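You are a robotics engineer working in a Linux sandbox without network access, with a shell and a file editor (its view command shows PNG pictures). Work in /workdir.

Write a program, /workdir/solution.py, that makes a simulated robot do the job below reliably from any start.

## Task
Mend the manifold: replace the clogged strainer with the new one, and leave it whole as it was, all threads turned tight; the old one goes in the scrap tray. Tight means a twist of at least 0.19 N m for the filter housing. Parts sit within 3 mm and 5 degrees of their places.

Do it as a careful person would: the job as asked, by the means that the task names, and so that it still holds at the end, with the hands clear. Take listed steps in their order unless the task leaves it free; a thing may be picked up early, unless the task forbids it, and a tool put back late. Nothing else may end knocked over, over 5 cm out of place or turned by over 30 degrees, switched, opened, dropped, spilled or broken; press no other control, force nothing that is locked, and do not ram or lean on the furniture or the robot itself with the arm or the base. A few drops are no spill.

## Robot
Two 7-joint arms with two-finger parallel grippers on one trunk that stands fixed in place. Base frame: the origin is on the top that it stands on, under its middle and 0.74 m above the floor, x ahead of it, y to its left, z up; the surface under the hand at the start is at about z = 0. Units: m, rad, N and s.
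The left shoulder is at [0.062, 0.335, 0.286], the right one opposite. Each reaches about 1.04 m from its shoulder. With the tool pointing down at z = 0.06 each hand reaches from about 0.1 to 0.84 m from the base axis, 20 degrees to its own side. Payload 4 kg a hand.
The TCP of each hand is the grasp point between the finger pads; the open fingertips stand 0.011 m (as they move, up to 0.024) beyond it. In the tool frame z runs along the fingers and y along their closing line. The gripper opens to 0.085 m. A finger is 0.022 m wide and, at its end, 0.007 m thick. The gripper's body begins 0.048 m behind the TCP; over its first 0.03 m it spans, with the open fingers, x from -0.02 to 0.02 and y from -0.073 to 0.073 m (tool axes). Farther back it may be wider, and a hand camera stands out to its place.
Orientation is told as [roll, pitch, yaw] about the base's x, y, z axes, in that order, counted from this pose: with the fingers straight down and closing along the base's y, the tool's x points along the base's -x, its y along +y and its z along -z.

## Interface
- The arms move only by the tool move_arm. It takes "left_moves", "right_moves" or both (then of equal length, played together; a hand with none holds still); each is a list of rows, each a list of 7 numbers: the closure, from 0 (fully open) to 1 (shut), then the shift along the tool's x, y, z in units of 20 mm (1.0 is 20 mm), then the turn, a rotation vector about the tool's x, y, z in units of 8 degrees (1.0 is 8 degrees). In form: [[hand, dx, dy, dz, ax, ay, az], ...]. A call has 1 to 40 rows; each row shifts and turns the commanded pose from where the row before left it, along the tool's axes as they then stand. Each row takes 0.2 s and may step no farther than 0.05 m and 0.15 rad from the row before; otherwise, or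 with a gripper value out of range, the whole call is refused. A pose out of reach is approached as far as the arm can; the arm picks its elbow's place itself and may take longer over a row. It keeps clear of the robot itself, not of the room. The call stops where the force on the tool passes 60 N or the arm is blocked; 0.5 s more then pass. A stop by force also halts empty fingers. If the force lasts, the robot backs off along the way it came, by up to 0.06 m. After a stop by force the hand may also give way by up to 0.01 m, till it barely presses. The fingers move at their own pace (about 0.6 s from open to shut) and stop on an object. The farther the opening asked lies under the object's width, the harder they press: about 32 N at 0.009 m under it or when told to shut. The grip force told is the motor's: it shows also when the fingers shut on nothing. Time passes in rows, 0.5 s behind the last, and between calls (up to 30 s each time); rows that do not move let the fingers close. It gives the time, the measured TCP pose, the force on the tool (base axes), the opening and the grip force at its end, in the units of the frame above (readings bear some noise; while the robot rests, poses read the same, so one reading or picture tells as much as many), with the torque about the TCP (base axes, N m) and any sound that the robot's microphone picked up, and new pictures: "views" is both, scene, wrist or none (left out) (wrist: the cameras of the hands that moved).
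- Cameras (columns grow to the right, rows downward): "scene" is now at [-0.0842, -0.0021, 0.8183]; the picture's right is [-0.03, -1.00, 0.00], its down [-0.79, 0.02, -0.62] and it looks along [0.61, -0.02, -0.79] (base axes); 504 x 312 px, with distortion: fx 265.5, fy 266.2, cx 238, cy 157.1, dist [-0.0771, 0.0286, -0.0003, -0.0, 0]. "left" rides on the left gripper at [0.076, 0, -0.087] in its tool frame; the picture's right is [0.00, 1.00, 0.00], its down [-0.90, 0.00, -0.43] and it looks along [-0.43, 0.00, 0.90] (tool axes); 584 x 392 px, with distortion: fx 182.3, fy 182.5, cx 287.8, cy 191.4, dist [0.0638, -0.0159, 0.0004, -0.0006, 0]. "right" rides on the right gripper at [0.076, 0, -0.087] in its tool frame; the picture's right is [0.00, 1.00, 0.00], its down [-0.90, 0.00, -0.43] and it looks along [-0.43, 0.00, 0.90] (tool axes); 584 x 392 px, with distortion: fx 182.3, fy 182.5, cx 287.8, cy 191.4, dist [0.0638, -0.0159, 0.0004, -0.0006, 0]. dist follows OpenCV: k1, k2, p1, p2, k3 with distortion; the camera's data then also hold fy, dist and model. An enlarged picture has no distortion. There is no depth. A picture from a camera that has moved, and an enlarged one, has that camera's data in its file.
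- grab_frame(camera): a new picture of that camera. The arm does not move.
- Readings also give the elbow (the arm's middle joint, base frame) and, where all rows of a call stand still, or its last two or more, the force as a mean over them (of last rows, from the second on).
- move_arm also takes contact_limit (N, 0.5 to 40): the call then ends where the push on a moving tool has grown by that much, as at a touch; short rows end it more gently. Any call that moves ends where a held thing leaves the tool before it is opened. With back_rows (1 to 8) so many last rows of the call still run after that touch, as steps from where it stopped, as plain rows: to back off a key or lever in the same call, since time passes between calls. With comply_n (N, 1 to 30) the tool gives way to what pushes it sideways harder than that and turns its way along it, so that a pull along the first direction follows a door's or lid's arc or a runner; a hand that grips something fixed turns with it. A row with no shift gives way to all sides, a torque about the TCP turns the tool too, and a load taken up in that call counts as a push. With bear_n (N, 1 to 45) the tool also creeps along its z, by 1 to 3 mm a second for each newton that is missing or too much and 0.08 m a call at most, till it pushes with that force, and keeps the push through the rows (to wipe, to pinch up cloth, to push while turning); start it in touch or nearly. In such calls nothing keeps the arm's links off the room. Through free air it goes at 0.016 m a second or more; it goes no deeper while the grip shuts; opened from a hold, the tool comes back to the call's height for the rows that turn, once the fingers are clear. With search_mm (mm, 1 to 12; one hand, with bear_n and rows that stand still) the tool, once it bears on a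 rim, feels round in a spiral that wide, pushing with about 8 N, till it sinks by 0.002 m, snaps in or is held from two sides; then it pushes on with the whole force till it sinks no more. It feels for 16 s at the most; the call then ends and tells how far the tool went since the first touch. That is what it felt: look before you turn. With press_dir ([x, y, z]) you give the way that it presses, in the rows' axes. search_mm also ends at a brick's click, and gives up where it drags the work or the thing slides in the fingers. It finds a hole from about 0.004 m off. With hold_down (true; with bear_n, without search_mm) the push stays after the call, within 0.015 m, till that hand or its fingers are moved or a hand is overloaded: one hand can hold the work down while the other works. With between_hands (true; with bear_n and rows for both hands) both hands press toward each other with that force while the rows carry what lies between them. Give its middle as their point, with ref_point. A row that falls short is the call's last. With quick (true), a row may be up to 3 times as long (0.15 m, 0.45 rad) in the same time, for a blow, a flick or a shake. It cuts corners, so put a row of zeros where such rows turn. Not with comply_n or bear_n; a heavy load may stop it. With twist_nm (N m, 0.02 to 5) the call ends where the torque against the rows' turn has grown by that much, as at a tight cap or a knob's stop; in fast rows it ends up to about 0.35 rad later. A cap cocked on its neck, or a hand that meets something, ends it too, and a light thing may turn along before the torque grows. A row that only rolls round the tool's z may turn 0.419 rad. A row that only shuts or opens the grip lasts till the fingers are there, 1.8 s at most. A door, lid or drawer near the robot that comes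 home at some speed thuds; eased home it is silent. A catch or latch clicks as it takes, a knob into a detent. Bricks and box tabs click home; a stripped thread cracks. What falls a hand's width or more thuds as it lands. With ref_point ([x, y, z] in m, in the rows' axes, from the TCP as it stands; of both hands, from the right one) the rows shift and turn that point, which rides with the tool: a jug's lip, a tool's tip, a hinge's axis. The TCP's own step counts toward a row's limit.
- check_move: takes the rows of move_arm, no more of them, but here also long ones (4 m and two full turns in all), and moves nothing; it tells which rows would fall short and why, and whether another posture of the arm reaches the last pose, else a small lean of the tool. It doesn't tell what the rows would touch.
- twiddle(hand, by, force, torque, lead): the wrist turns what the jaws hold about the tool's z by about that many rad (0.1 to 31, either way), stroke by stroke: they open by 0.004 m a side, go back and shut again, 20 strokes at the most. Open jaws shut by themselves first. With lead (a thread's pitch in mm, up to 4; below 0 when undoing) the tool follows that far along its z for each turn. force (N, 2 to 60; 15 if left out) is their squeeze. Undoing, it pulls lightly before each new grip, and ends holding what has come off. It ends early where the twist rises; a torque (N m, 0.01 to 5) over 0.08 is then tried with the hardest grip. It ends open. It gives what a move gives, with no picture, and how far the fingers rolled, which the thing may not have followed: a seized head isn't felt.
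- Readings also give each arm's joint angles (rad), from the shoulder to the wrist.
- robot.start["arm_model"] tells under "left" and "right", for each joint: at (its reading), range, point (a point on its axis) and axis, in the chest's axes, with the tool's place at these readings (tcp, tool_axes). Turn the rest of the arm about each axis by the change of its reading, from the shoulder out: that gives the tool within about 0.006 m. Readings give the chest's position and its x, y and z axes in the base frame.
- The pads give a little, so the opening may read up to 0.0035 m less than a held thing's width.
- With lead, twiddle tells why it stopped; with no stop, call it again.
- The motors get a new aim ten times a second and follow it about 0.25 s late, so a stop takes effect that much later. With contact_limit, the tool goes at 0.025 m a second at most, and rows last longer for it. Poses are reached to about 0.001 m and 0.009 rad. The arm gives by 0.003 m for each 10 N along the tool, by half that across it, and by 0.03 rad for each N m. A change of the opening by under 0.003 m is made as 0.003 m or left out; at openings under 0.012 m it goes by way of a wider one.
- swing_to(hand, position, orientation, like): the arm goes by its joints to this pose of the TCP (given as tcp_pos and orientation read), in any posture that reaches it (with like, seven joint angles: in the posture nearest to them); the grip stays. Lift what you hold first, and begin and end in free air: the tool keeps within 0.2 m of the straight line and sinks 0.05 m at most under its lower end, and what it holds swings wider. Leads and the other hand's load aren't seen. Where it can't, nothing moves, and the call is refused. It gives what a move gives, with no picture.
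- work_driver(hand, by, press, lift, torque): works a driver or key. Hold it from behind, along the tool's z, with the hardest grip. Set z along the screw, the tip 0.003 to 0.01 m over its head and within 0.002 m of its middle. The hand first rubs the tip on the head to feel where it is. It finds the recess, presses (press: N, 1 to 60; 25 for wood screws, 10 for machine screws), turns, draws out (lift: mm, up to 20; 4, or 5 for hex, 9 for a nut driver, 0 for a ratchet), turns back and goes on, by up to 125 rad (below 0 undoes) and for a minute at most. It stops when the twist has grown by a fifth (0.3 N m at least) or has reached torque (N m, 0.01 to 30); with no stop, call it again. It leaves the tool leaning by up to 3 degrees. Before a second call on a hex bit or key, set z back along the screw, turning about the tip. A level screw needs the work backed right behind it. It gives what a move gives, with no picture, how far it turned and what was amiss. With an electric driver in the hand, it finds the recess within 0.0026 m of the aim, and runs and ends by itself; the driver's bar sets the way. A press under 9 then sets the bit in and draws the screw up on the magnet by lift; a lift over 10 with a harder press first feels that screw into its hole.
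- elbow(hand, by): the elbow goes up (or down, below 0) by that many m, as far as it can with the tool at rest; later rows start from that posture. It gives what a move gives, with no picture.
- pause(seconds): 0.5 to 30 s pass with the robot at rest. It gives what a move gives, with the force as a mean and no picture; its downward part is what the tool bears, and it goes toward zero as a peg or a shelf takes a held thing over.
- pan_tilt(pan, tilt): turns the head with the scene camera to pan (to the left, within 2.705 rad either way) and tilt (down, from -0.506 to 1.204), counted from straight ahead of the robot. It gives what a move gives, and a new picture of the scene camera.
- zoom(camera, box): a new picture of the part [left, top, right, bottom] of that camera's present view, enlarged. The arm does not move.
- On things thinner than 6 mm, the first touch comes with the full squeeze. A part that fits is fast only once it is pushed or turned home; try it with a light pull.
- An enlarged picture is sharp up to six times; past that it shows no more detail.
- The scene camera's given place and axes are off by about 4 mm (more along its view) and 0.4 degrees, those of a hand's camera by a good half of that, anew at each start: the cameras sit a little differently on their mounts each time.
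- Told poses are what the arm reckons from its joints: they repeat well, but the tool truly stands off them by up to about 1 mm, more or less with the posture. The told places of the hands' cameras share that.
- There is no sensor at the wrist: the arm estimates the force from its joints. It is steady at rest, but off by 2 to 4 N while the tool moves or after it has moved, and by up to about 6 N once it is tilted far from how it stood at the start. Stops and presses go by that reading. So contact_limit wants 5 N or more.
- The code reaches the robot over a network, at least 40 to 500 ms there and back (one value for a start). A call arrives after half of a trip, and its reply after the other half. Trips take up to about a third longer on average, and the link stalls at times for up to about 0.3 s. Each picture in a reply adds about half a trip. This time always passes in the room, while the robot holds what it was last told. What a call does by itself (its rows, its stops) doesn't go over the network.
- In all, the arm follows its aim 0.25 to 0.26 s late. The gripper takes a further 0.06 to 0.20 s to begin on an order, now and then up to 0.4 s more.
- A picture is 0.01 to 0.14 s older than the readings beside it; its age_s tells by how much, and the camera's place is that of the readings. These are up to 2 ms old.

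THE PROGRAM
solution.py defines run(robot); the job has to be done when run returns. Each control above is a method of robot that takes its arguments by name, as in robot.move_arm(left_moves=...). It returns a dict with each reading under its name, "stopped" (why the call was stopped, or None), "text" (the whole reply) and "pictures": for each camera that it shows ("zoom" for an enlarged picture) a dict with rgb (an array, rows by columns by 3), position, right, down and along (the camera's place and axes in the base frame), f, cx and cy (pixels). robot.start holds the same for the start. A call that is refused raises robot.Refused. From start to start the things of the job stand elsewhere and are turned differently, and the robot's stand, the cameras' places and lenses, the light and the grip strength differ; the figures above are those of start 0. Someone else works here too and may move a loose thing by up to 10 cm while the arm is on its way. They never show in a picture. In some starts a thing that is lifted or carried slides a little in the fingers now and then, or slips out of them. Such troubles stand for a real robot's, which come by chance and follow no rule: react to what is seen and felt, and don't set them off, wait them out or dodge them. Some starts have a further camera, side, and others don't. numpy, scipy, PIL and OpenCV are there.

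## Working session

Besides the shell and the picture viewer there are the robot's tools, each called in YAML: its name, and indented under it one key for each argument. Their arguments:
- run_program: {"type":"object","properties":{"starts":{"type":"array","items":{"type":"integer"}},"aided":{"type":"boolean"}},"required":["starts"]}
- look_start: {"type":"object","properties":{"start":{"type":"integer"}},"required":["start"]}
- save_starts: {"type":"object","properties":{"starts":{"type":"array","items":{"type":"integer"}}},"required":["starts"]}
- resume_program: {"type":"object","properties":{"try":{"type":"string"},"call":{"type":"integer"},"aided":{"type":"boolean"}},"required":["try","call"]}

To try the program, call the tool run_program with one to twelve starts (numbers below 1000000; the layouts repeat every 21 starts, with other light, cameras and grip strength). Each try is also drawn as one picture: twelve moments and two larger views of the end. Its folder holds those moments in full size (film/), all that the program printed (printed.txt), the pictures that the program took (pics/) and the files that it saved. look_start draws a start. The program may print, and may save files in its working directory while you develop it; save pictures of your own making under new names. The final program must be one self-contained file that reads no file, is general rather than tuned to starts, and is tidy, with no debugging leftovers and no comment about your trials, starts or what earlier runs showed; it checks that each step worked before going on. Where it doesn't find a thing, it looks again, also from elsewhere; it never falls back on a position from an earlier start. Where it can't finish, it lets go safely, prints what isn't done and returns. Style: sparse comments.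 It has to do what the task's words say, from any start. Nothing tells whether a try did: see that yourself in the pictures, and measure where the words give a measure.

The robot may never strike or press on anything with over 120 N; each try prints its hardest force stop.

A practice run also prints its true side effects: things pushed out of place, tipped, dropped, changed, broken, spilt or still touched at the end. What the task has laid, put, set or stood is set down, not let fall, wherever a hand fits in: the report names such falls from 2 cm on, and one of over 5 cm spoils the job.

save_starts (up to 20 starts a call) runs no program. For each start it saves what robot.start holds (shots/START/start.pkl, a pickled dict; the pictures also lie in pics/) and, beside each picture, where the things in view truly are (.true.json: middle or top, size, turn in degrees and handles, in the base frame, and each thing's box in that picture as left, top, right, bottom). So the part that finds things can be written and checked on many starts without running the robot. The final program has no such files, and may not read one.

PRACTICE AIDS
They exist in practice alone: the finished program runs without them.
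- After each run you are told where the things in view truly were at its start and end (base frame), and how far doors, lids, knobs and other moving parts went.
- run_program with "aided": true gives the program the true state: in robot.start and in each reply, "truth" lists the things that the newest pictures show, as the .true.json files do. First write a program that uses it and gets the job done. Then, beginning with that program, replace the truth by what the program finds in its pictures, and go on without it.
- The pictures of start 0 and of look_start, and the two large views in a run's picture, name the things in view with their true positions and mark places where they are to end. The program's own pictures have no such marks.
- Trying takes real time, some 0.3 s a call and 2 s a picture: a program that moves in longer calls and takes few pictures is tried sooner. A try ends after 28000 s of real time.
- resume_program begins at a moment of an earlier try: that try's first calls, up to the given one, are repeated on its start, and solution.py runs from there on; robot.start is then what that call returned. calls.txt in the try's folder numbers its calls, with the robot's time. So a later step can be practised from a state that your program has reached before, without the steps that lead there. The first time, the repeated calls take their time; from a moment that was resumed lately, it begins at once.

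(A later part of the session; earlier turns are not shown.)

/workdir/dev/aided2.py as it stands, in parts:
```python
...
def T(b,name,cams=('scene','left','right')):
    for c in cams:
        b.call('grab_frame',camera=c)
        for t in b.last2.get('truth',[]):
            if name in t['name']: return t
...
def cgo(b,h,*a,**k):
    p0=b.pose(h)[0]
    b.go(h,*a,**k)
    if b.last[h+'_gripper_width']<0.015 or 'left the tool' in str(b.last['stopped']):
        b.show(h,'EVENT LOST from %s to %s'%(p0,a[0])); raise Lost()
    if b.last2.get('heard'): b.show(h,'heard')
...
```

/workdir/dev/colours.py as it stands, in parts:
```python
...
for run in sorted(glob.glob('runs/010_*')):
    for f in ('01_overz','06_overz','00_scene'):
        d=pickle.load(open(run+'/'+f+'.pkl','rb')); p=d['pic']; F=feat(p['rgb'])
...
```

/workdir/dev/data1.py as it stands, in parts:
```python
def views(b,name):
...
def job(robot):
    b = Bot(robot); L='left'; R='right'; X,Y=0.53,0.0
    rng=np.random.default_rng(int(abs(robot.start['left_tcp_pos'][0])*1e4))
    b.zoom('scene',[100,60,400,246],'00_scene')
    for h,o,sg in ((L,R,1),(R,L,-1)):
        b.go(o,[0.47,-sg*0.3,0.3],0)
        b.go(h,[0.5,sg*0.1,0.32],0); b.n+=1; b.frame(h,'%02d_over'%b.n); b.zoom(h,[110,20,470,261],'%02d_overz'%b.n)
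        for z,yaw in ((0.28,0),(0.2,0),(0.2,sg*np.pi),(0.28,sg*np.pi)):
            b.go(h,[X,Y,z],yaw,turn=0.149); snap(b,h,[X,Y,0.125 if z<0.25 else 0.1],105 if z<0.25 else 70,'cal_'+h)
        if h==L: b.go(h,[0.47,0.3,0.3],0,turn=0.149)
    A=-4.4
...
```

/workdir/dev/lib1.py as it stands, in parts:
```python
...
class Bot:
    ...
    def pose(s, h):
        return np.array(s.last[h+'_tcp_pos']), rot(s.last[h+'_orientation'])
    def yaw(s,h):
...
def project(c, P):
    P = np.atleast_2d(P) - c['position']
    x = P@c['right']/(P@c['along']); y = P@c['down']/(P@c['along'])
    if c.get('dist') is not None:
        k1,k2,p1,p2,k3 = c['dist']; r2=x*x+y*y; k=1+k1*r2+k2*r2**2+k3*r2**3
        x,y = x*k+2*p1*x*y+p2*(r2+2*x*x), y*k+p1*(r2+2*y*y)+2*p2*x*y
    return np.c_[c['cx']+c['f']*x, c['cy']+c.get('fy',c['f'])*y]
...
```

```bash
cd /workdir && cat > dev/vision.py <<'EOF'
"""Mend the manifold: swap the clogged strainer for the new one and close the filter up tight."""
import cv2
import numpy as np
from scipy.ndimage import map_coordinates
from scipy.optimize import least_squares
from scipy.spatial.transform import Rotation

UP = np.array([0.0, 0.0, 1.0])
TOOL_DOWN = np.diag([-1.0, 1.0, -1.0])

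# Heights of the work above the robot's top (m).
BOARD_Z = 0.018
TRAY_FLOOR_Z = 0.022
PLATE_Z = 0.026
CRADLE_Z = 0.032
TRAY_RIM_Z = 0.048
BLOCK_Z = 0.066
THREAD_START_Z = 0.075
BOSS_Z = 0.080
STRAINER_TOP_Z = 0.135
POST_Z = 0.146


def unit(v):
    return np.asarray(v, float) / np.linalg.norm(v)


def spin(vector):
    return cv2.Rodrigues(np.asarray(vector, float))[0]


def frame_along(axis):
    x = unit(np.cross([0, 1, 0] if abs(axis[1]) < 0.9 else [1, 0, 0], axis))
    return np.column_stack([x, np.cross(axis, x), axis])


def turned(profile, n=72):
    a = np.linspace(0, 2 * np.pi, n, endpoint=False)
    return np.vstack([np.c_[r * np.cos(a), r * np.sin(a), np.full(n, z)] for r, z in profile])


def box(xs, ys, zs):
    return np.array([[x, y, z] for x in xs for y in ys for z in zs], float)


def ramp(x, zero, one):
    return np.clip((x - zero) / (one - zero), 0, 1)


# Arguments: log of red/green, of blue/green and of green, each less the board's.
COLOURS = {
    'red': lambda r, b, g: ramp(r, 0.3, 0.7),
    'blue': lambda r, b, g: ramp(b, 0.5, 0.75) * ramp(r, -0.1, -0.3),
    'teal': lambda r, b, g: ramp(r, -0.28, -0.42) * ramp(b, 0.7, 0.55),
    'yellow': lambda r, b, g: ramp(b, -0.35, -0.65),
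    'black': lambda r, b, g: ramp(g, -0.2, -0.6) * ramp(b, 0.08, 0.24) * ramp(r, -0.45, -0.33) * ramp(r, 0.3, 0.1),
    'beige': lambda r, b, g: ramp(b, 0.06, 0.16) * ramp(b, 0.42, 0.32) * ramp(r, -0.04, -0.12) * ramp(g, -0.7, -0.4),
}


class Shape:
    def __init__(self, colour, points):
        self.colour, self.points = colour, points


class View:
    """An undistorted picture with its camera's place."""

    def __init__(self, picture, board=None, mount_error=np.zeros(6)):
        self.rgb = cv2.GaussianBlur(picture['rgb'].astype(np.float32), (0, 0), 1.0)
        self.f, self.middle = picture['f'], np.array([picture['cx'], picture['cy']])
        self.told = np.array(picture['position']), np.column_stack([picture[k] for k in ('right', 'down', 'along')])
        self.correct(mount_error)
        log = np.log(self.rgb + 6)
        self.tones = np.dstack([log[..., 0] - log[..., 1], log[..., 2] - log[..., 1], log[..., 1]])
        self.board = np.median(self.tones.reshape(-1, 3), 0) if board is None else board
        self.clear = np.ones(self.rgb.shape[:2], np.float32)
        self.maps = {}

    def correct(self, error):
        place, axes = self.told
        self.place, self.axes = place + axes @ error[:3], axes @ spin(error[3:])
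        return self

    def project(self, points):
        p = (np.atleast_2d(points) - self.place) @ self.axes
        return self.middle + self.f * p[:, :2] / np.maximum(p[:, 2:], 0.005)

    def ray(self, pixel):
        return unit(self.axes @ np.append((pixel - self.middle) / self.f, 1))

    def on_level(self, pixel, z):
        ray = self.ray(pixel)
        return self.place + ray * (z - self.place[2]) / min(ray[2], -1e-3)

    def likeness(self, colour):
        if colour not in self.maps:
            self.maps[colour] = COLOURS[colour](*np.moveaxis(self.tones - self.board, 2, 0)).astype(np.float32)
        return self.maps[colour]

    def silhouette(self, points):
        mask = np.zeros(self.clear.shape, np.uint8)
        hull = cv2.convexHull(np.clip(self.project(points), -5000, 5000).round().astype(np.int32))
        return cv2.fillConvexPoly(mask, hull, 1) > 0

    def hide(self, points):
        self.clear[self.silhouette(points)] = 0

    def edges(self, shape, axes, centre, reach, count=140):
        """Pairs points of the shape's outline with the picture's edges within reach (pixels) of them."""
        pixels = self.project(centre + shape.points @ axes.T)
        ring = cv2.convexHull(pixels.astype(np.float32), returnPoints=False)[:, 0]
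        ring = np.append(ring, ring[0])
        sides = np.diff(pixels[ring], axis=0)
        lengths = np.linalg.norm(sides, axis=1) + 1e-9
        ends = np.cumsum(lengths)
        at = (np.arange(count) + 0.5) * ends[-1] / count
        i = np.searchsorted(ends, at)
        back = ((ends[i] - at) / lengths[i])[:, None]
        points = shape.points[ring[i]] * back + shape.points[ring[i + 1]] * (1 - back)
        normals = sides[i] @ [[0, -1], [1, 0]] / lengths[i, None]
        pixels = self.project(centre + points @ axes.T)

        band = 4
        steps = np.arange(-reach - band, reach + band + 1)
        lines = (pixels[:, None] + steps[:, None] * normals[:, None]).transpose(2, 0, 1)[::-1]
        sample = lambda image: map_coordinates(image, lines, order=1)
        like, clear = sample(self.likeness(shape.colour)), sample(self.clear)
        colours = np.sqrt([sample(self.rgb[..., k]) for k in range(3)])
        windows = lambda a: np.lib.stride_tricks.sliding_window_view(a, 2 * band + 1, axis=1)
        seen = windows(clear).min(2) > 0.99
        fall = (windows(like)[..., :band - 1].mean(2) - windows(like)[..., band + 2:].mean(2)) * seen
        slope = np.linalg.norm(np.gradient(colours, axis=2), axis=0)[:, band:-band]
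        score = np.maximum(fall, 0) * slope
        best, row = score.argmax(1), np.arange(count)
        near = np.clip(best[:, None] + [-1, 0, 1], 0, 2 * reach)
        weights = score[row[:, None], near] ** 4 + 1e-12
        offsets = (near * weights).sum(1) / weights.sum(1) - reach
        found = fall[row, best] > 0.25
        return points[found], (pixels + offsets[:, None] * normals)[found], normals[found], seen[:, reach].sum()


def refine(model, spread, reaches=(24, 14, 8, 5, 5)):
    """Fits outlines to edges. model(x) yields (view, shape, axes, centre); spread is how far x may stray.

    Returns x and the share of the visible outline that lies on an edge."""
    spread = np.asarray(spread, float)
    x = np.zeros(len(spread))
    for reach in reaches:
        marks = [view.edges(shape, axes, centre, reach) for view, shape, axes, centre in model(x * spread)]

        def errors(x):
            gaps = [((view.project(centre + points @ axes.T) - found) * normals).sum(1)
                    for (view, _, axes, centre), (points, found, normals, _) in zip(model(x * spread), marks)]
            return np.concatenate(gaps + [2 * x])

        fit = least_squares(errors, x, loss='cauchy', f_scale=reach / 5, max_nfev=15)
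        x = fit.x
    hits = np.sum(np.abs(fit.fun[:-len(x)]) < 2.5)
    return x * spread, hits / max(sum(mark[3] for mark in marks), 50 * len(marks))


HOUSING = Shape('black', turned([(0.023, -0.048), (0.0236, 0.0), (0.0236, 0.043), (0.020, 0.048)]))
RETAINER = Shape('red', turned([(0.012, -0.00825), (0.012, 0.007), (0.0108, 0.00825)]))
NEW = Shape('blue', turned([(0.013, -0.0275), (0.013, 0.0275)]))
OLD = Shape('beige', turned([(0.013, -0.0275), (0.013, 0.0275)]))
PLATE = Shape('teal', box((-0.055, 0.055), (-0.075, 0.075), (BOARD_Z + 0.004, PLATE_Z)))
EOF
cat > dev/vt.py <<'EOF'
import pickle,glob,sys,numpy as np,cv2,time
sys.path.insert(0,'/workdir/dev')
from vision import *
np.set_printoptions(precision=2,suppress=True,linewidth=200)
def load(run,pat):
    return [pickle.load(open(f,'rb')) for f in sorted(glob.glob(run+'/*'+pat+'.pkl'))]
def tool(d,h):
    s=d['state']; return np.array(s[h+'_tcp_pos']), Rotation.from_euler('xyz',s[h+'_orientation']).as_matrix()@TOOL_DOWN, s[h+'_gripper_width']
def draw(view,items,reach=6):
    im=view.rgb.astype(np.uint8).copy()
    im[view.clear<0.5]=im[view.clear<0.5]//2+np.array([0,50,0],np.uint8)
    for shape,axes,c in items:
        h=cv2.convexHull((view.project(c+shape.points@axes.T)*16).astype(np.int32))
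        cv2.polylines(im,[h],True,(0,255,0),1,cv2.LINE_AA,4)
        for p in view.edges(shape,axes,c,reach)[1]: cv2.circle(im,tuple(int(round(a)) for a in p),1,(255,255,0),-1)
    return im
def sheet(ims,cols,name):
    ims=[cv2.resize(i,(520,349),interpolation=cv2.INTER_AREA) if cols==3 else cv2.resize(i,(390,262),interpolation=cv2.INTER_AREA) for i in ims]
    while len(ims)%cols: ims.append(ims[0]*0)
    cv2.imwrite(name,np.vstack([np.hstack(ims[i:i+cols]) for i in range(0,len(ims),cols)])[:,:,::-1])
def board_of(run,h):
    d=load(run,'01_overz' if h=='left' else '06_overz')[0]; return View(d['pic']).board
def tr(d,name):
    for t in d['truth']:
        if name in t['name']: return t
EOF
cat > dev/t1.py <<'EOF'
from vt import *
ims=[]
cal={}
for run in sorted(glob.glob('/workdir/runs/010_*')):
  for h in ('left','right'):
    b=board_of(run,h)
    ds=load(run,'cal_'+h); views=[View(d['pic'],b) for d in ds]
    def model(x):
        for v in views:
            v.correct(x[:6])
            yield v,HOUSING,np.eye(3),np.array([0.53+x[6],x[7],0.114])
            yield v,PLATE,spin([0,0,x[8]]),np.array([0.53+x[9],x[10],0])
    t=time.time()
    x,q=refine(model,[.004]*3+[.008]*3+[.01,.01,.1,.01,.01])
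    print(run[-7:],h,'t',x[:3]*1000,'r',np.degrees(x[3:6]),'hous',x[6:8]*1000,'plate',x[9:]*1000,np.degrees(x[8:9]),'q %.2f'%q,'%.1fs'%(time.time()-t))
    cal[run,h]=x[:6]
    if len(ims)<6:
        items=list(model(x))
        for i in (0,1,2): ims.append(draw(views[i],[it[1:] for it in items[2*i:2*i+2]]))
sheet(ims,3,'/workdir/m0.png')
pickle.dump(cal,open('/workdir/dev/cal.pkl','wb'))
EOF
cd dev && python t1.py
```

```text
start12 left t [-0.12  1.49  7.17] r [0.16 0.26 0.04] hous [0.34 0.23] plate [0.17 0.66] [0.29] q 0.73 0.3s
start12 right t [-1.53 -5.07  5.45] r [-0.   -0.19 -0.01] hous [0.11 0.89] plate [0.01 1.01] [0.24] q 0.64 0.2s
start13 left t [0.4  0.95 3.98] r [-0.27 -0.01 -0.01] hous [0.46 0.82] plate [0.57 0.61] [1.16] q 0.69 0.3s
start13 right t [ 1.58 -1.3   1.43] r [-0.03  0.03  0.06] hous [-1.22  0.68] plate [-1.17  0.35] [-0.13] q 0.63 0.3s
start14 left t [0.11 0.36 5.45] r [-0.09 -0.07 -0.25] hous [ 0.12 -0.65] plate [ 0.38 -0.92] [-0.25] q 0.70 0.3s
start14 right t [-0.48 -1.85  3.69] r [-0.26 -0.01  0.04] hous [-0.4  -0.33] plate [-0.43 -0.58] [0.02] q 0.64 0.3s
start16 left t [ 0.63 -0.54 -0.34] r [-0.22  0.05 -0.01] hous [ 0.65 -0.28] plate [ 0.93 -0.31] [-0.3] q 0.65 0.2s
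start16 right t [-0.4   1.52  1.02] r [-0.12  0.11  0.12] hous [0.55 0.17] plate [1.74 0.22] [0.06] q 0.67 0.2s
start18 left t [ 0.01 -0.61 -2.33] r [-0.08 -0.08 -0.06] hous [-0.04  0.77] plate [-0.02  0.87] [-0.01] q 0.63 0.2s
start18 right t [ 2.14 -0.98 -0.26] r [-0.14  0.   -0.02] hous [-0.23  0.58] plate [-0.06  0.63] [0.16] q 0.67 0.2s
_start4 left t [-0.47  1.62  3.95] r [ 0.09 -0.04 -0.12] hous [-0.57 -0.66] plate [-1.18 -0.98] [0.42] q 0.57 0.3s
_start4 right t [ 0.76 -1.22  0.72] r [-0.13  0.12  0.01] hous [0.94 0.77] plate [0.66 0.99] [-0.01] q 0.68 0.2s
_start5 left t [-3.31  1.58  6.04] r [ 0.25 -0.02  0.06] hous [0.04 0.27] plate [-0.06  0.65] [-1.26] q 0.68 0.3s
_start5 right t [-2.2   3.1   8.29] r [0.32 0.07 0.03] hous [-0.51 -0.02] plate [-0.18  0.15] [-1.36] q 0.68 0.3s
_start9 left t [-2.63 -1.74  2.18] r [-0.32  0.12  0.12] hous [-0.57  1.01] plate [-0.75  1.26] [0.01] q 0.66 0.2s
_start9 right t [ 1.19 -0.78 -0.84] r [-0.28  0.04  0.01] hous [0.58 0.36] plate [0.49 0.36] [0.16] q 0.69 0.3s
```

View /workdir/m0.png

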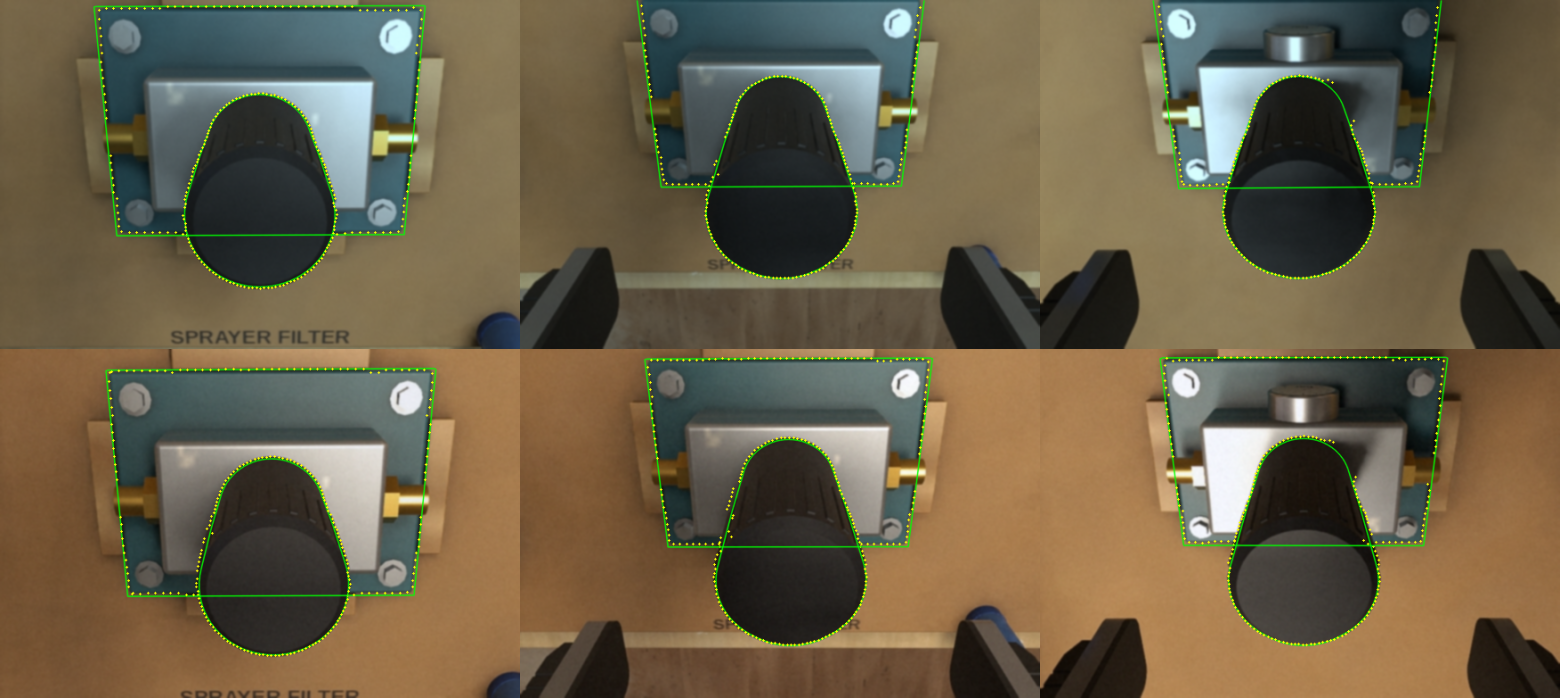

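```bash
cd /workdir/dev && cat > t2.py <<'EOF'
from vt import *
import vision
def shapes(d):
    H=Shape('black',turned([(d[0],-0.048),(d[1],0.0),(d[1],d[2]),(d[3],0.048)]))
    P=Shape('teal',box((-d[4],d[4]),(-d[5],d[5]),(d[6]-0.002,d[6])))
    return H,P
sets=[]
for run in sorted(glob.glob('/workdir/runs/010_*')):
  for h in ('left','right'):
    b=board_of(run,h); ds=load(run,'cal_'+h); sets.append((run,h,[View(d['pic'],b) for d in ds]))
def fitall(d,verbose=False,usef=False):
    H,P=shapes(d); tot=0; xs=[]
    for run,h,views in sets:
        f0=[v.f for v in views]
        def model(x):
            for v,f in zip(views,f0):
                v.correct(x[:6]); v.f=f*(1+x[11])
                yield v,H,np.eye(3),np.array([0.53+x[6],x[7],0.114])
                yield v,P,spin([0,0,x[8]]),np.array([0.53+x[9],x[10],0])
        x,q=refine(model,[.004]*3+[.008]*3+[.01,.01,.1,.01,.01,.02 if usef else 1e-9],reaches=(14,6,4))
        rs=[]
        for v,s,a,c in model(x):
            p,f,n,_=v.edges(s,a,c,4); rs.append(((v.project(c+p@a.T)-f)*n).sum(1))
        for v,f in zip(views,f0): v.f=f
        tot+=np.mean(np.log1p(np.concatenate(rs)**2)); xs.append(x)
        if verbose: print(run[-7:],h,'t',x[:3]*1000,'r',np.degrees(x[3:6]),'hous',x[6:8]*1000,'plate',x[9:11]*1000,np.degrees(x[8:9]),'f %.3f q %.2f'%(x[11],q),np.array([np.median(r) for r in rs]))
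    print(d*1000,tot/len(sets),np.mean(xs,0)[:3]*1000)
    return tot
d=np.array([.023,.0236,.043,.020,.054,.074,.026])
fitall(d,True); fitall(d,True,True)
EOF
python t2.py
```

```text
start12 left t [0.15 1.51 8.1 ] r [0.12 0.16 0.02] hous [0.36 0.22] plate [0.08 0.48] [0.16] f 0.000 q 0.79 [-0.85  0.02  0.07  0.86  0.1   1.89 -1.03  0.09]
start12 right t [-1.45 -3.99  7.9 ] r [ 0.15 -0.19 -0.04] hous [0.09 0.75] plate [0.03 1.1 ] [0.28] f 0.000 q 0.78 [-1.1  -0.06 -0.08  0.73 -0.14  0.58 -0.95  0.05]
start13 left t [0.36 1.59 5.53] r [-0.14  0.    0.  ] hous [0.57 0.72] plate [0.48 0.65] [0.19] f 0.000 q 0.79 [-0.91 -0.12  0.24  0.92 -0.08  1.69 -1.11  0.92]
start13 right t [1.56 0.   4.  ] r [0.23 0.04 0.06] hous [-1.17  0.47] plate [-0.81  0.45] [-0.32] f 0.000 q 0.82 [-1.1  -0.55 -0.13  1.39 -0.16  1.03 -0.89  0.15]
start14 left t [0.42 1.05 7.34] r [ 0.03 -0.17 -0.16] hous [ 0.31 -0.81] plate [ 0.37 -0.78] [0.19] f 0.000 q 0.79 [-0.86  0.29  0.13  1.25 -0.14  1.7  -0.98  0.39]
start14 right t [-0.41 -0.12  6.76] r [ 0.11 -0.02  0.07] hous [-0.37 -0.53] plate [-0.73 -0.53] [0.2] f 0.000 q 0.79 [-1.04  0.07 -0.07  1.42 -0.02  1.55 -0.99 -0.22]
start16 left t [0.44 0.69 2.46] r [-0.02  0.1  -0.01] hous [ 0.68 -0.37] plate [ 0.94 -0.34] [-0.15] f 0.000 q 0.82 [-1.01  0.15  0.03  1.96 -0.14  0.91 -1.    0.19]
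start16 right t [-0.45  2.71  2.93] r [0.16 0.13 0.11] hous [0.61 0.13] plate [0.77 0.2 ] [0.05] f 0.000 q 0.84 [-0.93  0.3  -0.08  2.12 -0.1   1.13 -1.05  0.22]
start18 left t [0.01 0.45 0.28] r [ 0.09 -0.08 -0.02] hous [0.01 0.69] plate [-0.    0.84] [-0.05] f 0.000 q 0.78 [-0.82 -0.04 -0.07  0.72  0.04  1.37 -1.04  0.18]
start18 right t [2.04 0.47 2.94] r [ 0.12  0.03 -0.04] hous [-0.16  0.49] plate [-0.01  0.5 ] [0.31] f 0.000 q 0.81 [-0.84 -0.08  0.05  1.71 -0.22  2.04 -0.94  0.  ]
_start4 left t [-0.57  2.53  6.5 ] r [ 0.24 -0.03 -0.04] hous [-0.75 -0.87] plate [-1.12 -0.85] [0.2] f 0.000 q 0.77 [-1.05  0.18 -0.13  1.18  0.15  1.92 -1.11  0.13]
_start4 right t [0.82 0.45 4.11] r [0.17 0.1  0.05] hous [1.01 0.71] plate [0.81 0.85] [-0.07] f 0.000 q 0.85 [-1.04 -0.1   0.03  0.86 -0.14  1.93 -1.13 -0.01]
_start5 left t [-3.19  1.79  6.81] r [ 0.28 -0.06  0.06] hous [0.06 0.27] plate [-0.01  0.37] [-0.27] f 0.000 q 0.81 [-0.77  0.01  0.01  0.91  0.12  1.61 -0.77  0.04]
_start5 right t [-2.09  3.26  9.04] r [0.33 0.04 0.02] hous [-0.47 -0.06] plate [-0.32  0.05] [-0.22] f 0.000 q 0.77 [-0.69  0.91 -0.19  1.91 -0.02  1.81 -0.84  0.18]
_start9 left t [-2.61 -0.27  5.16] r [-0.08  0.14  0.07] hous [-0.59  0.92] plate [-0.76  1.13] [-0.14] f 0.000 q 0.79 [-1.13  0.16 -0.19  2.16  0.05  1.81 -1.11 -0.06]
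_start9 right t [1.05 0.47 1.95] r [-0.06  0.08  0.01] hous [0.6  0.25] plate [0.6  0.33] [0.14] f 0.000 q 0.84 [-0.98 -0.15 -0.24  1.65 -0.06  2.03 -0.89  0.39]
[23.  23.6 43.  20.  54.  74.  26. ] 0.76210083543704 [-0.25  0.79  5.11]
start12 left t [0.16 1.56 6.63] r [0.17 0.16 0.01] hous [0.35 0.22] plate [0.07 0.53] [0.16] f 0.007 q 0.79 [-0.77  0.19 -0.1   1.15 -0.01  2.06 -0.97  0.14]
start12 right t [-1.43 -3.93  7.29] r [ 0.18 -0.2  -0.03] hous [0.09 0.75] plate [0.03 1.05] [0.29] f 0.003 q 0.78 [-1.01  0.27 -0.11  0.87 -0.19  0.72 -0.93  0.14]
start13 left t [0.47 1.55 3.48] r [-0.11 -0.03 -0.01] hous [0.55 0.74] plate [0.47 0.62] [0.17] f 0.009 q 0.77 [-0.82  0.13  0.01  1.29 -0.3   2.07 -0.86  0.37]
start13 right t [ 1.59 -0.    1.98] r [0.27 0.02 0.07] hous [-1.19  0.51] plate [-0.74  0.41] [-0.36] f 0.009 q 0.78 [-0.98 -0.14 -0.35  1.1  -0.3   1.12 -0.82  0.67]
start14 left t [0.36 1.14 6.11] r [ 0.09 -0.15 -0.18] hous [ 0.29 -0.79] plate [ 0.36 -0.88] [0.2] f 0.006 q 0.78 [-0.75  0.56  0.05  1.57 -0.23  2.01 -0.99  0.59]
start14 right t [-0.43 -0.27  4.37] r [ 0.12 -0.02  0.08] hous [-0.37 -0.49] plate [-0.67 -0.57] [0.21] f 0.010 q 0.77 [-0.87  0.22 -0.24  1.84 -0.22  1.24 -0.76  0.12]
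start16 left t [0.57 0.67 0.43] r [ 0.02  0.06 -0.02] hous [ 0.68 -0.37] plate [ 0.93 -0.33] [-0.12] f 0.009 q 0.81 [-0.9   0.39 -0.16  1.99 -0.27  1.24 -0.76  0.6 ]
start16 right t [-0.39  2.74  1.4 ] r [0.21 0.11 0.09] hous [0.6  0.13] plate [0.77 0.2 ] [0.12] f 0.007 q 0.82 [-0.81  0.39 -0.27  2.11 -0.16  1.31 -0.87  0.6 ]
start18 left t [ 0.1   0.58 -0.98] r [ 0.15 -0.1  -0.04] hous [0.01 0.69] plate [-0.01  0.84] [-0.02] f 0.006 q 0.77 [-0.73  0.1  -0.21  0.46 -0.01  1.77 -0.88  0.24]
start18 right t [2.14 0.37 0.48] r [ 0.15 -0.   -0.  ] hous [-0.18  0.49] plate [-0.05  0.62] [0.26] f 0.011 q 0.81 [-0.7   0.14 -0.23  1.8  -0.32  1.8  -0.78  0.79]
_start4 left t [-0.54  2.58  5.72] r [ 0.27 -0.03 -0.06] hous [-0.74 -0.86] plate [-1.13 -0.9 ] [0.23] f 0.004 q 0.77 [-1.06  0.32 -0.2   1.31  0.08  2.03 -1.03  0.26]
_start4 right t [0.89 0.46 2.07] r [0.21 0.08 0.09] hous [0.99 0.7 ] plate [0.76 0.97] [-0.16] f 0.009 q 0.84 [-0.87  0.17 -0.24  0.75 -0.19  1.8  -1.01  0.31]
_start5 left t [-3.19  1.87  5.58] r [ 0.33 -0.06  0.06] hous [0.06 0.27] plate [-0.03  0.46] [-0.33] f 0.006 q 0.79 [-0.7   0.17 -0.09  1.09  0.01  1.95 -0.65  0.18]
_start5 right t [-2.09  3.26  8.88] r [0.33 0.04 0.01] hous [-0.47 -0.06] plate [-0.34  0.05] [-0.23] f 0.001 q 0.76 [-0.68  0.81 -0.19  1.91 -0.04  1.85 -0.84  0.2 ]
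_start9 left t [-2.56 -0.22  3.07] r [-0.01  0.12  0.08] hous [-0.59  0.93] plate [-0.75  1.24] [-0.05] f 0.010 q 0.81 [-0.94  0.35 -0.38  2.23 -0.09  1.82 -0.81  0.61]
_start9 right t [ 1.15  0.46 -0.95] r [ 0.    0.05 -0.01] hous [0.61 0.27] plate [0.51 0.37] [0.14] f 0.013 q 0.83 [-0.63  0.17 -0.51  1.82 -0.15  1.95 -0.61  0.82]
[23.  23.6 43.  20.  54.  74.  26. ] 0.7529618036900338 [-0.2   0.8   3.47]
```

```bash
cd /workdir/dev && cat > t3.py <<'EOF'
from vt import *
def shapes(d):
    H=Shape('black',turned([(d[0],-0.048+d[7]),(d[1],0.0),(d[1],d[2]),(d[3],0.048)]))
    P=Shape('teal',box((-d[4],d[4]),(-d[5],d[5]),(d[6]-0.002,d[6])))
    return H,P
sets=[]
for run in sorted(glob.glob('/workdir/runs/010_*')):
  for h in ('left','right'):
    b=board_of(run,h); ds=load(run,'cal_'+h); sets.append((run,h,[View(d['pic'],b) for d in ds]))
def fitall(d,verbose=False):
    H,P=shapes(d); tot=0; xs=[]; allr=[]
    for run,h,views in sets:
        def model(x):
            for v in views:
                v.correct(x[:6])
                yield v,H,np.eye(3),np.array([0.53+x[6],x[7],0.114])
                yield v,P,spin([0,0,x[8]]),np.array([0.53+x[9],x[10],0])
        x,q=refine(model,[.004]*3+[.008]*3+[.01,.01,.1,.01,.01],reaches=(14,6,4))
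        rs=[]
        for v,s,a,c in model(x):
            p,f,n,_=v.edges(s,a,c,4); r=((v.project(c+p@a.T)-f)*n).sum(1); rs.append(r)
            allr+= [(s is H,p_[0],p_[1],p_[2],r_*((c+a@p_-v.place)@v.axes[:,2])/v.f*1000) for p_,r_ in zip(p,r)]
        tot+=np.mean(np.log1p(np.concatenate(rs)**2)); xs.append(x)
        if verbose: print(run[-7:],h,'t',x[:3]*1000,'r',np.degrees(x[3:6]),'hous',x[6:8]*1000,'plate',x[9:11]*1000,np.degrees(x[8:9]),'q %.2f'%(q),np.array([np.median(r) for r in rs]))
    print(d*1000,tot/len(sets),np.mean(xs,0)[:3]*1000,np.degrees(np.mean(xs,0)[3:6]))
    A=np.array(allr); h=A[A[:,0]==1]; p=A[A[:,0]==0]
    print(' housing by z',[(z,round(np.median(h[(h[:,3]>=z/1000)&(h[:,3]<z/1000+0.01),4]),2)) for z in range(-57,50,10) if ((h[:,3]>=z/1000)&(h[:,3]<z/1000+0.01)).any()].__repr__().replace('np.float64',''))
    print(' plate',np.array([np.median(p[m,4]) for m in (p[:,1]>d[4]-1e-5,p[:,1]<-d[4]+1e-5,p[:,2]>d[5]-1e-5,p[:,2]<-d[5]+1e-5)]))
    return tot
if __name__=='__main__':
  for d in ([24,24.5,43,21,55,75,26,0],[24,24.5,44,21,55,75,26,0],[24,24.5,44,21,54.7,74.7,26,0],[23.5,24.2,44,21,54.5,74.5,26,0]):
    fitall(np.array(d)/1000)
EOF
python t3.py
```

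```text
[24.  24.5 43.  21.  55.  75.  26.   0. ] 0.6594642603137733 [-0.14 -0.9  -0.87] [-0.36 -0.02  0.01]
 housing by z [(-57, (0.08)), (-47, (0.15)), (-37, (0.17)), (-27, (0.26)), (-17, (0.19)), (-7, (-0.05)), (3, (-0.38)), (13, (-0.51)), (23, (-0.47)), (33, (0.03)), (43, (0.03))]
 plate [ 0.2   0.4  -0.05 -0.24]
[24.  24.5 44.  21.  55.  75.  26.   0. ] 0.6635695045059166 [-0.13 -0.58 -1.8 ] [-0.37 -0.02  0.  ]
 housing by z [(-57, (0.13)), (-47, (0.12)), (-37, (0.15)), (-27, (0.24)), (-17, (0.15)), (-7, (-0.06)), (3, (-0.39)), (13, (-0.54)), (23, (-0.48)), (33, (-0.45)), (43, (0.06))]
 plate [ 0.14  0.18 -0.48 -0.31]
[24.  24.5 44.  21.  54.7 74.7 26.   0. ] 0.6761674774938295 [-0.12 -0.36 -1.25] [-0.32 -0.03 -0.  ]
 housing by z [(-57, (0.23)), (-47, (0.17)), (-37, (0.25)), (-27, (0.3)), (-17, (0.26)), (-7, (0.01)), (3, (-0.31)), (13, (-0.41)), (23, (-0.37)), (33, (-0.36)), (43, (0.08))]
 plate [-0.03  0.02 -0.82 -0.46]
[23.5 24.2 44.  21.  54.5 74.5 26.   0. ] 0.6120096216155969 [-0.18  0.3   0.86] [-0.13 -0.    0.  ]
 housing by z [(-57, (0.02)), (-47, (-0.04)), (-37, (0.06)), (-27, (0.13)), (-17, (0.19)), (-7, (-0.02)), (3, (-0.3)), (13, (-0.44)), (23, (-0.37)), (33, (-0.33)), (43, (0.02))]
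 plate [ 0.11  0.17 -0.25 -0.33]
```

```bash
cd /workdir/dev && cat > t4.py <<'EOF'
from t3 import *
for d in ([23.5,24.6,43,21,54.5,74.7,26,0],[23.5,24.6,42,21,54.5,74.7,26,0],[23.5,24.6,42,21.5,54.5,74.7,26,0],[23.5,24.6,42,20.5,54.3,74.7,26,0],[23.5,24.6,43,20.5,54.3,74.7,26,0],[23.3,24.5,43,20.5,54.2,74.5,26,0]):
    fitall(np.array(d)/1000)
EOF
python t4.py
python - <<'EOF'
import cv2,numpy as np
a=[cv2.imread(f'/workdir/runs/010_start{s}/{n}.png') for s,n in ((5,'13_lie_housing'),(13,'14_lie_housing'),(12,'20_lie_retainer'),(12,'21_lie_retainer'),(18,'20_lie_retainer'),(18,'21_lie_retainer'))]
a=[cv2.resize(np.clip((i/255.)**0.7*255,0,255).astype(np.uint8),(520,349)) for i in a]
cv2.imwrite('/workdir/m0.png',np.vstack([np.hstack(a[:3]),np.hstack(a[3:])]))
EOF
```

```text
[23.5 24.6 43.  21.  54.5 74.7 26.   0. ] 0.6187092261312458 [-0.19 -0.45  0.17] [-0.29  0.   -0.  ]
 housing by z [(-57, (-0.08)), (-47, (-0.1)), (-37, (0.04)), (-27, (0.24)), (-17, (0.38)), (-7, (0.25)), (3, (-0.03)), (13, (-0.21)), (23, (-0.13)), (33, (0.08)), (43, (0.07))]
 plate [ 0.03  0.06 -0.14 -0.4 ]
[23.5 24.6 42.  21.  54.5 74.7 26.   0. ] 0.6384146199876032 [-0.22 -0.62  0.65] [-0.29  0.01 -0.03]
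 housing by z [(-57, (-0.12)), (-47, (-0.11)), (-37, (0.05)), (-27, (0.25)), (-17, (0.38)), (-7, (0.25)), (3, (-0.04)), (13, (-0.21)), (23, (-0.11)), (33, (-0.0)), (43, (0.08))]
 plate [ 0.08  0.12 -0.03 -0.3 ]
[23.5 24.6 42.  21.5 54.5 74.7 26.   0. ] 0.6650807039150327 [-0.21 -0.21  0.51] [-0.22  0.01 -0.03]
 housing by z [(-57, (-0.09)), (-47, (-0.09)), (-37, (0.05)), (-27, (0.26)), (-17, (0.41)), (-7, (0.28)), (3, (-0.0)), (13, (-0.18)), (23, (-0.1)), (33, (-0.04)), (43, (0.18))]
 plate [ 0.06  0.1  -0.06 -0.41]
[23.5 24.6 42.  20.5 54.3 74.7 26.   0. ] 0.6251903029130345 [-0.2  -0.97  0.93] [-0.35  0.01 -0.02]
 housing by z [(-57, (-0.14)), (-47, (-0.08)), (-37, (0.05)), (-27, (0.26)), (-17, (0.39)), (-7, (0.24)), (3, (-0.05)), (13, (-0.2)), (23, (-0.1)), (33, (0.05)), (43, (0.0))]
 plate [-0.01  0.03 -0.01 -0.12]
[23.5 24.6 43.  20.5 54.3 74.7 26.   0. ] 0.6381573518576927 [-0.17 -0.46  0.43] [-0.29 -0.   -0.01]
 housing by z [(-57, (-0.06)), (-47, (-0.08)), (-37, (0.05)), (-27, (0.26)), (-17, (0.41)), (-7, (0.27)), (3, (-0.01)), (13, (-0.18)), (23, (-0.1)), (33, (0.08)), (43, (0.09))]
 plate [-0.04 -0.05 -0.08 -0.39]
[23.3 24.5 43.  20.5 54.2 74.5 26.   0. ] 0.635324231971597 [-0.21 -0.28  1.2 ] [-0.24  0.01 -0.02]
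 housing by z [(-57, (-0.12)), (-47, (-0.17)), (-37, (-0.01)), (-27, (0.21)), (-17, (0.38)), (-7, (0.27)), (3, (0.01)), (13, (-0.16)), (23, (-0.08)), (33, (0.06)), (43, (0.08))]
 plate [-0.03 -0.02 -0.09 -0.42]
```

View /workdir/m0.png

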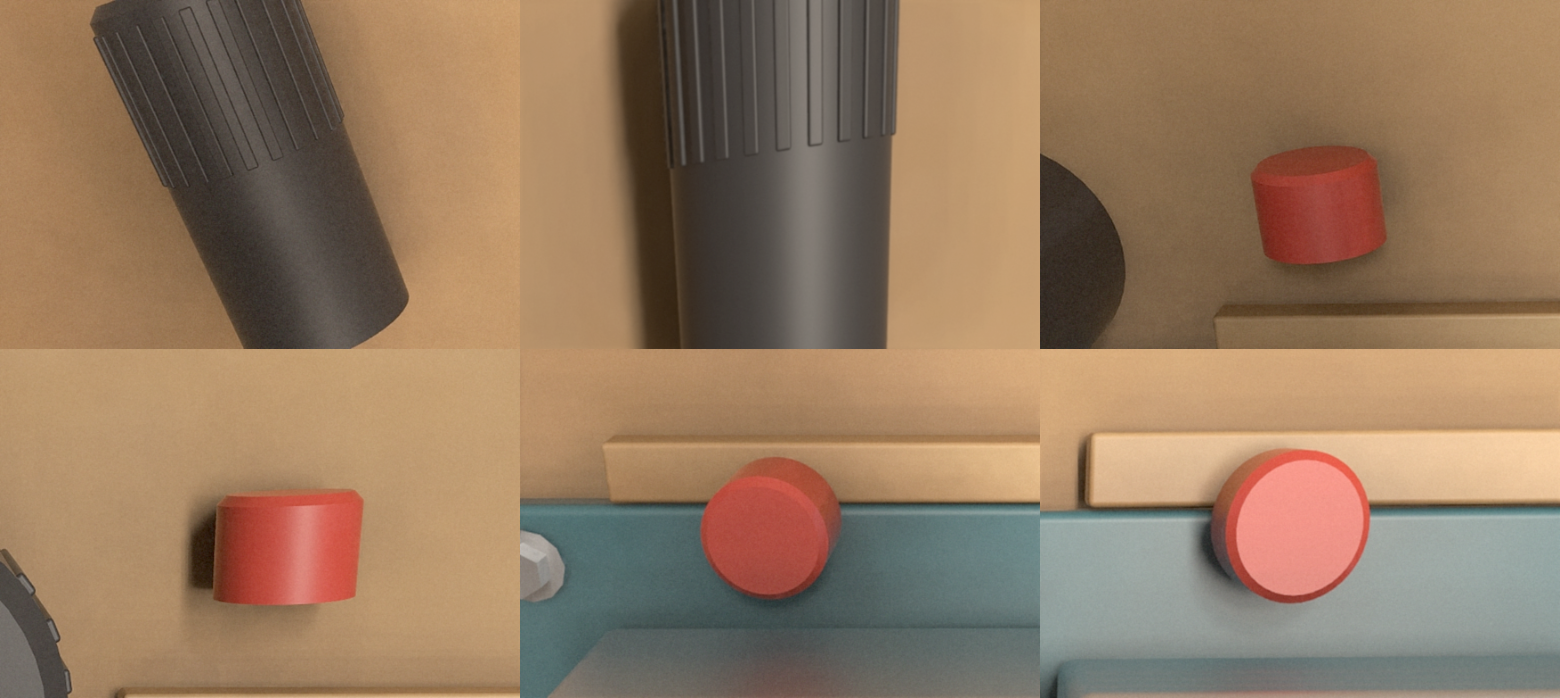

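```bash
cd /workdir/dev && python - <<'EOF'
s=open('vision.py').read()
s=s.replace("turned([(0.023, -0.048), (0.0236, 0.0), (0.0236, 0.043), (0.020, 0.048)])","turned([(0.0235, -0.048), (0.0244, 0.005), (0.0244, 0.0435), (0.0212, 0.048)])")
s=s.replace("box((-0.055, 0.055), (-0.075, 0.075), (BOARD_Z + 0.004, PLATE_Z))","box((-0.0545, 0.0545), (-0.0748, 0.0748), (PLATE_Z - 0.002, PLATE_Z))")
s+='''

def fingertip(opening):
    return 0.024 - 2.5 * (opening - 0.013) ** 2


def finger_outline(opening, side):
    inner, tip = opening / 2 - 0.0003, fingertip(opening) + 0.001
    return np.vstack([box((-0.012, 0.012), (side * inner, side * (inner + 0.009)), (tip,)),
                      box((-0.012, 0.012), (side * inner, side * (inner + 0.022)), (tip - 0.012, tip - 0.04)),
                      box((-0.02, 0.02), (side * (inner + 0.02), side * 0.085), (-0.035,))])
'''
open('vision.py','w').write(s)
EOF
python t1.py > /dev/null; cat >> vt.py <<'EOF'
import os
CAL=pickle.load(open('/workdir/dev/cal.pkl','rb'))
def mk(run,d):
    h=min(('left','right'),key=lambda h: np.linalg.norm(np.array(d['state'][h+'_tcp_pos'])-d['pic']['position']))
    v=View(d['pic'],board_of(run,h),CAL[run,h]); p,R,w=tool(d,h)
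    for s in (1,-1): v.hide(p+finger_outline(w,s)@R.T)
    return v,p,R,w,h
RUNS=sorted(glob.glob('/workdir/runs/010_*'))
EOF
cat > t5.py <<'EOF'
from vt import *
ims=[]
def upright(v,shape,c,sz=1e-9):
    m=lambda x:[(v,shape,np.eye(3),np.array(c)+x)]
    x,q=refine(m,[.01,.01,sz]); return np.array(c)+x,q
def plate(v):
    m=lambda x:[(v,PLATE,spin([0,0,x[2]]),np.array([.53+x[0],x[1],0]))]
    x,q=refine(m,[.01,.01,.1]); return np.array([.53+x[0],x[1],x[2]]),q
def held(v,shape,c,p,R):
    m=lambda x:[(v,shape,spin([0,x[3],0]),np.array(c)+x[:3])]
    x,q=refine(m,[.003,.001,.003,.05]); return np.array(c)+x[:3],x[3],q
for run in RUNS:
    print(run[-7:])
    d=load(run,'15_mani_right') or load(run,'mani_right'); d=d[0]; v,p,R,w,h=mk(run,d)
    c,q=upright(v,RETAINER,[.53,0,.14325]); c2,q2=upright(v,RETAINER,[.53,0,.14325],.005); pl,qp=plate(v)
    print('  mani: retainer',(c-[.53,0,0])*1000,'%.2f'%q,'freez',(c2-[.53,0,0])*1000,'plate',(pl-[.53,0,0])*1000,'%.2f'%qp)
    if run==RUNS[0]: ims.append(draw(v,[(RETAINER,np.eye(3),c),(PLATE,spin([0,0,pl[2]]),pl*[1,1,0])]))
    for name,shape,z in (('retainer',RETAINER,.14325),('new',NEW,.0455)):
        d=load(run,'pre_'+name)[-1]; v,p,R,w,h=mk(run,d); t=np.array(tr(d,name)['centre']); t[2]=z
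        c,q=upright(v,shape,t); c2,q2=upright(v,shape,t,.005)
        if run==RUNS[0]: ims.append(draw(v,[(shape,np.eye(3),c)]))
        s='  %s pre %s %.2f freez %s'%(name,(c-t)*1000,q,(c2-t)*1000)
        d=load(run,'held_'+name)[-1]; v,p,R,w,h=mk(run,d)
        ch,a,q=held(v,shape,c,p,R); s+=' | expected in tool %s held %s tilt %.1f q %.2f'%(R.T@(c-p)*1000,R.T@(ch-p)*1000,np.degrees(a),q)
        if run==RUNS[0]: ims.append(draw(v,[(shape,spin([0,a,0]),ch)]))
        inh=R.T@(c-p)
        d=load(run,'hover_'+name)[-1]; v,p,R,w,h=mk(run,d)
        ch,a,q=held(v,shape,p+R@inh,p,R); s+=' | hover %s tilt %.1f q %.2f'%(R.T@(ch-p)*1000,np.degrees(a),q)
        if run==RUNS[0]: ims.append(draw(v,[(shape,spin([0,a,0]),ch)]))
        print(s)
    d=load(run,'hover_housing')[-1]; v,p,R,w,h=mk(run,d); t=np.array(tr(d,'housing')['centre'])
    ch,a,q=held(v,HOUSING,t,p,R); print('  housing truth',R.T@(t-p)*1000,'hover %s tilt %.1f q %.2f'%(R.T@(ch-p)*1000,np.degrees(a),q))
    if run in RUNS[:2]: ims.append(draw(v,[(HOUSING,spin([0,a,0]),ch)]))
sheet(ims,3,'/workdir/m0.png')
EOF
python t5.py
```

```text
start12
  mani: retainer [  0.74   0.34 143.25] 0.99 freez [  2.29   0.41 140.55] plate [0.39 0.6  4.6 ] 0.81
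  retainer pre [ 0.83  0.65 -0.  ] 0.80 freez [ 1.87  0.77 -2.17] | expected in tool [-0.93  0.37 19.05] held [-2.18  0.53 21.16] tilt -0.2 q 1.00 | hover [-1.96 -0.01 22.09] tilt -0.8 q 1.02
  new pre [ 0.04  0.26 -0.  ] 0.52 freez [ 1.24  0.25 -1.84] | expected in tool [-0.12  0.46 26.  ] held [-14.44   0.48  43.22] tilt 21.2 q 0.39 | hover [-7.34  0.21 35.27] tilt 8.0 q 0.91
  housing truth [-0.57 -0.08 28.2 ] hover [-2.55  0.2  31.26] tilt 1.7 q 0.97
start13
  mani: retainer [ -0.82   0.21 143.25] 1.00 freez [  0.78   0.17 140.32] plate [-0.65 -0.21 -2.99] 0.84
  retainer pre [-0.92  0.41 -0.  ] 0.92 freez [ 0.03  0.45 -2.16] | expected in tool [ 1.26  0.11 18.95] held [-0.06  0.46 20.89] tilt -0.5 q 0.94 | hover [-0.07  0.27 21.39] tilt -2.7 q 1.03
  new pre [-0.3   0.82 -0.  ] 0.51 freez [ 1.1   0.87 -2.16] | expected in tool [-0.4   0.65 24.8 ] held [-10.59  -0.02  36.68] tilt 12.9 q 0.56 | hover [-8.3  -0.03 34.95] tilt 9.6 q 1.05
  housing truth [-0.93 -0.13 27.5 ] hover [-1.49  0.16 29.7 ] tilt 3.3 q 0.88
start14
  mani: retainer [ -0.    -0.27 143.25] 1.00 freez [  1.4   -0.24 140.8 ] plate [-0.13 -0.69 -1.99] 0.77
  retainer pre [-0.33 -0.15  0.  ] 0.98 freez [ 0.53 -0.13 -1.89] | expected in tool [-0.24 -0.45 19.15] held [-1.22 -0.46 20.72] tilt -0.7 q 0.95 | hover [-1.58 -0.77 21.58] tilt -3.0 q 1.01
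  new pre [-0.06 -0.34  0.  ] 0.52 freez [ 1.46 -0.34 -2.31] | expected in tool [-0.09  0.11 26.2 ] held [-4.98 -0.22 31.98] tilt 4.4 q 0.67 | hover [-11.44  -0.91  39.97] tilt 15.0 q 0.97
  housing truth [-0.54 -0.34 27.5 ] hover [-1.88 -0.95 30.41] tilt 2.8 q 0.93
start16
  mani: retainer [  0.69   0.32 143.25] 0.99 freez [  1.88   0.35 141.13] plate [1.52 0.59 0.23] 0.85
  retainer pre [0.72 0.03 0.  ] 0.90 freez [ 1.64  0.14 -1.97] | expected in tool [-0.68 -0.13 18.95] held [-1.61  0.33 20.94] tilt 0.1 q 0.97 | hover [-2.16 -0.12 21.64] tilt -0.6 q 1.04
  new pre [ 0.29 -0.24 -0.  ] 0.60 freez [ 1.44 -0.25 -1.77] | expected in tool [-0.49 -0.06 25.8 ] held [-1.4 -0.2 26.9] tilt 0.0 q 0.73 | hover [-8.06 -0.22 35.23] tilt 9.1 q 0.99
  housing truth [-0.28 -0.41 30.  ] hover [-1.18 -0.23 31.81] tilt 0.6 q 0.98
start18
  mani: retainer [ -0.19   0.31 143.25] 1.00 freez [  1.04   0.29 141.13] plate [ 0.42  0.31 -2.4 ] 0.86
  retainer pre [-0.28  0.37 -0.  ] 0.93 freez [ 0.5   0.4  -1.56] | expected in tool [ 1.08  0.4  19.15] held [ 0.68  0.3  20.77] tilt -1.3 q 1.00 | hover [-0.08  0.1  21.21] tilt -0.3 q 1.01
  new pre [-0.41  0.57  0.  ] 0.59 freez [ 0.71  0.6  -1.79] | expected in tool [ 0.12  0.62 25.8 ] held [-0.54  0.11 27.  ] tilt -0.2 q 0.76 | hover [-7.44  0.12 35.76] tilt 8.9 q 0.98
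  housing truth [-0.61  0.21 25.9 ] hover [-1.41 -0.04 27.73] tilt 1.8 q 0.92
_start4
  mani: retainer [  0.21   0.2  143.25] 1.00 freez [  1.51   0.2  140.96] plate [0.2  0.37 0.13] 0.84
  retainer pre [ 1.49  0.34 -0.  ] 0.92 freez [ 2.37  0.4  -1.86] | expected in tool [-1.4  -0.   18.96] held [-2.08 -0.07 21.21] tilt -0.7 q 0.93 | hover [-2.27 -0.14 21.37] tilt -1.0 q 1.04
  new pre [-0.49 -0.91 -0.  ] 0.52 freez [ 0.64 -0.9  -1.81] | expected in tool [ 0.99 -0.36 25.6 ] held [-10.37   0.25  39.7 ] tilt 15.4 q 0.61 | hover [-5.78  0.05 34.47] tilt 8.3 q 0.98
  housing truth [ 0.59 -0.13 26.8 ] hover [-1.64 -0.12 30.05] tilt 1.6 q 0.92
_start5
  mani: retainer [  0.03   0.08 143.25] 0.99 freez [  1.3    0.14 140.94] plate [-0.28  0.59  1.37] 0.77
  retainer pre [-0.13 -0.03 -0.  ] 0.91 freez [ 0.77  0.09 -2.02] | expected in tool [ 1.07 -0.27 19.64] held [-0.18 -0.3  21.46] tilt -0.5 q 0.99 | hover [-0.6  -0.29 22.22] tilt -0.5 q 1.06
  new pre [-0.73  0.36  0.  ] 0.55 freez [ 0.48  0.46 -1.89] | expected in tool [ 0.67 -0.49 25.8 ] held [-11.69   0.34  40.99] tilt 17.2 q 0.55 | hover [-6.01  0.04 34.88] tilt 7.9 q 0.99
  housing truth [ 0.57  0.12 28.  ] hover [ 0.11 -0.38 30.22] tilt 0.8 q 0.92
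_start9
  mani: retainer [  0.46   0.32 143.25] 0.99 freez [  1.77   0.32 140.93] plate [ 0.82  0.6  -4.05] 0.83
  retainer pre [0.64 0.4  0.  ] 0.94 freez [ 1.42  0.43 -1.58] | expected in tool [-0.24  0.49 18.85] held [-0.8   0.28 20.38] tilt -0.8 q 0.97 | hover [-1.    0.28 21.4 ] tilt -2.7 q 1.04
  new pre [-1.02  0.97 -0.  ] 0.66 freez [-0.35  1.03 -1.11] | expected in tool [ 1.17  1.57 26.2 ] held [-0.29  0.27 26.7 ] tilt -0.3 q 0.74 | hover [-7.26  0.5  35.01] tilt 9.5 q 1.06
  housing truth [ 0.82 -0.02 26.2 ] hover [-0.26  0.08 27.6 ] tilt 1.0 q 0.88
```

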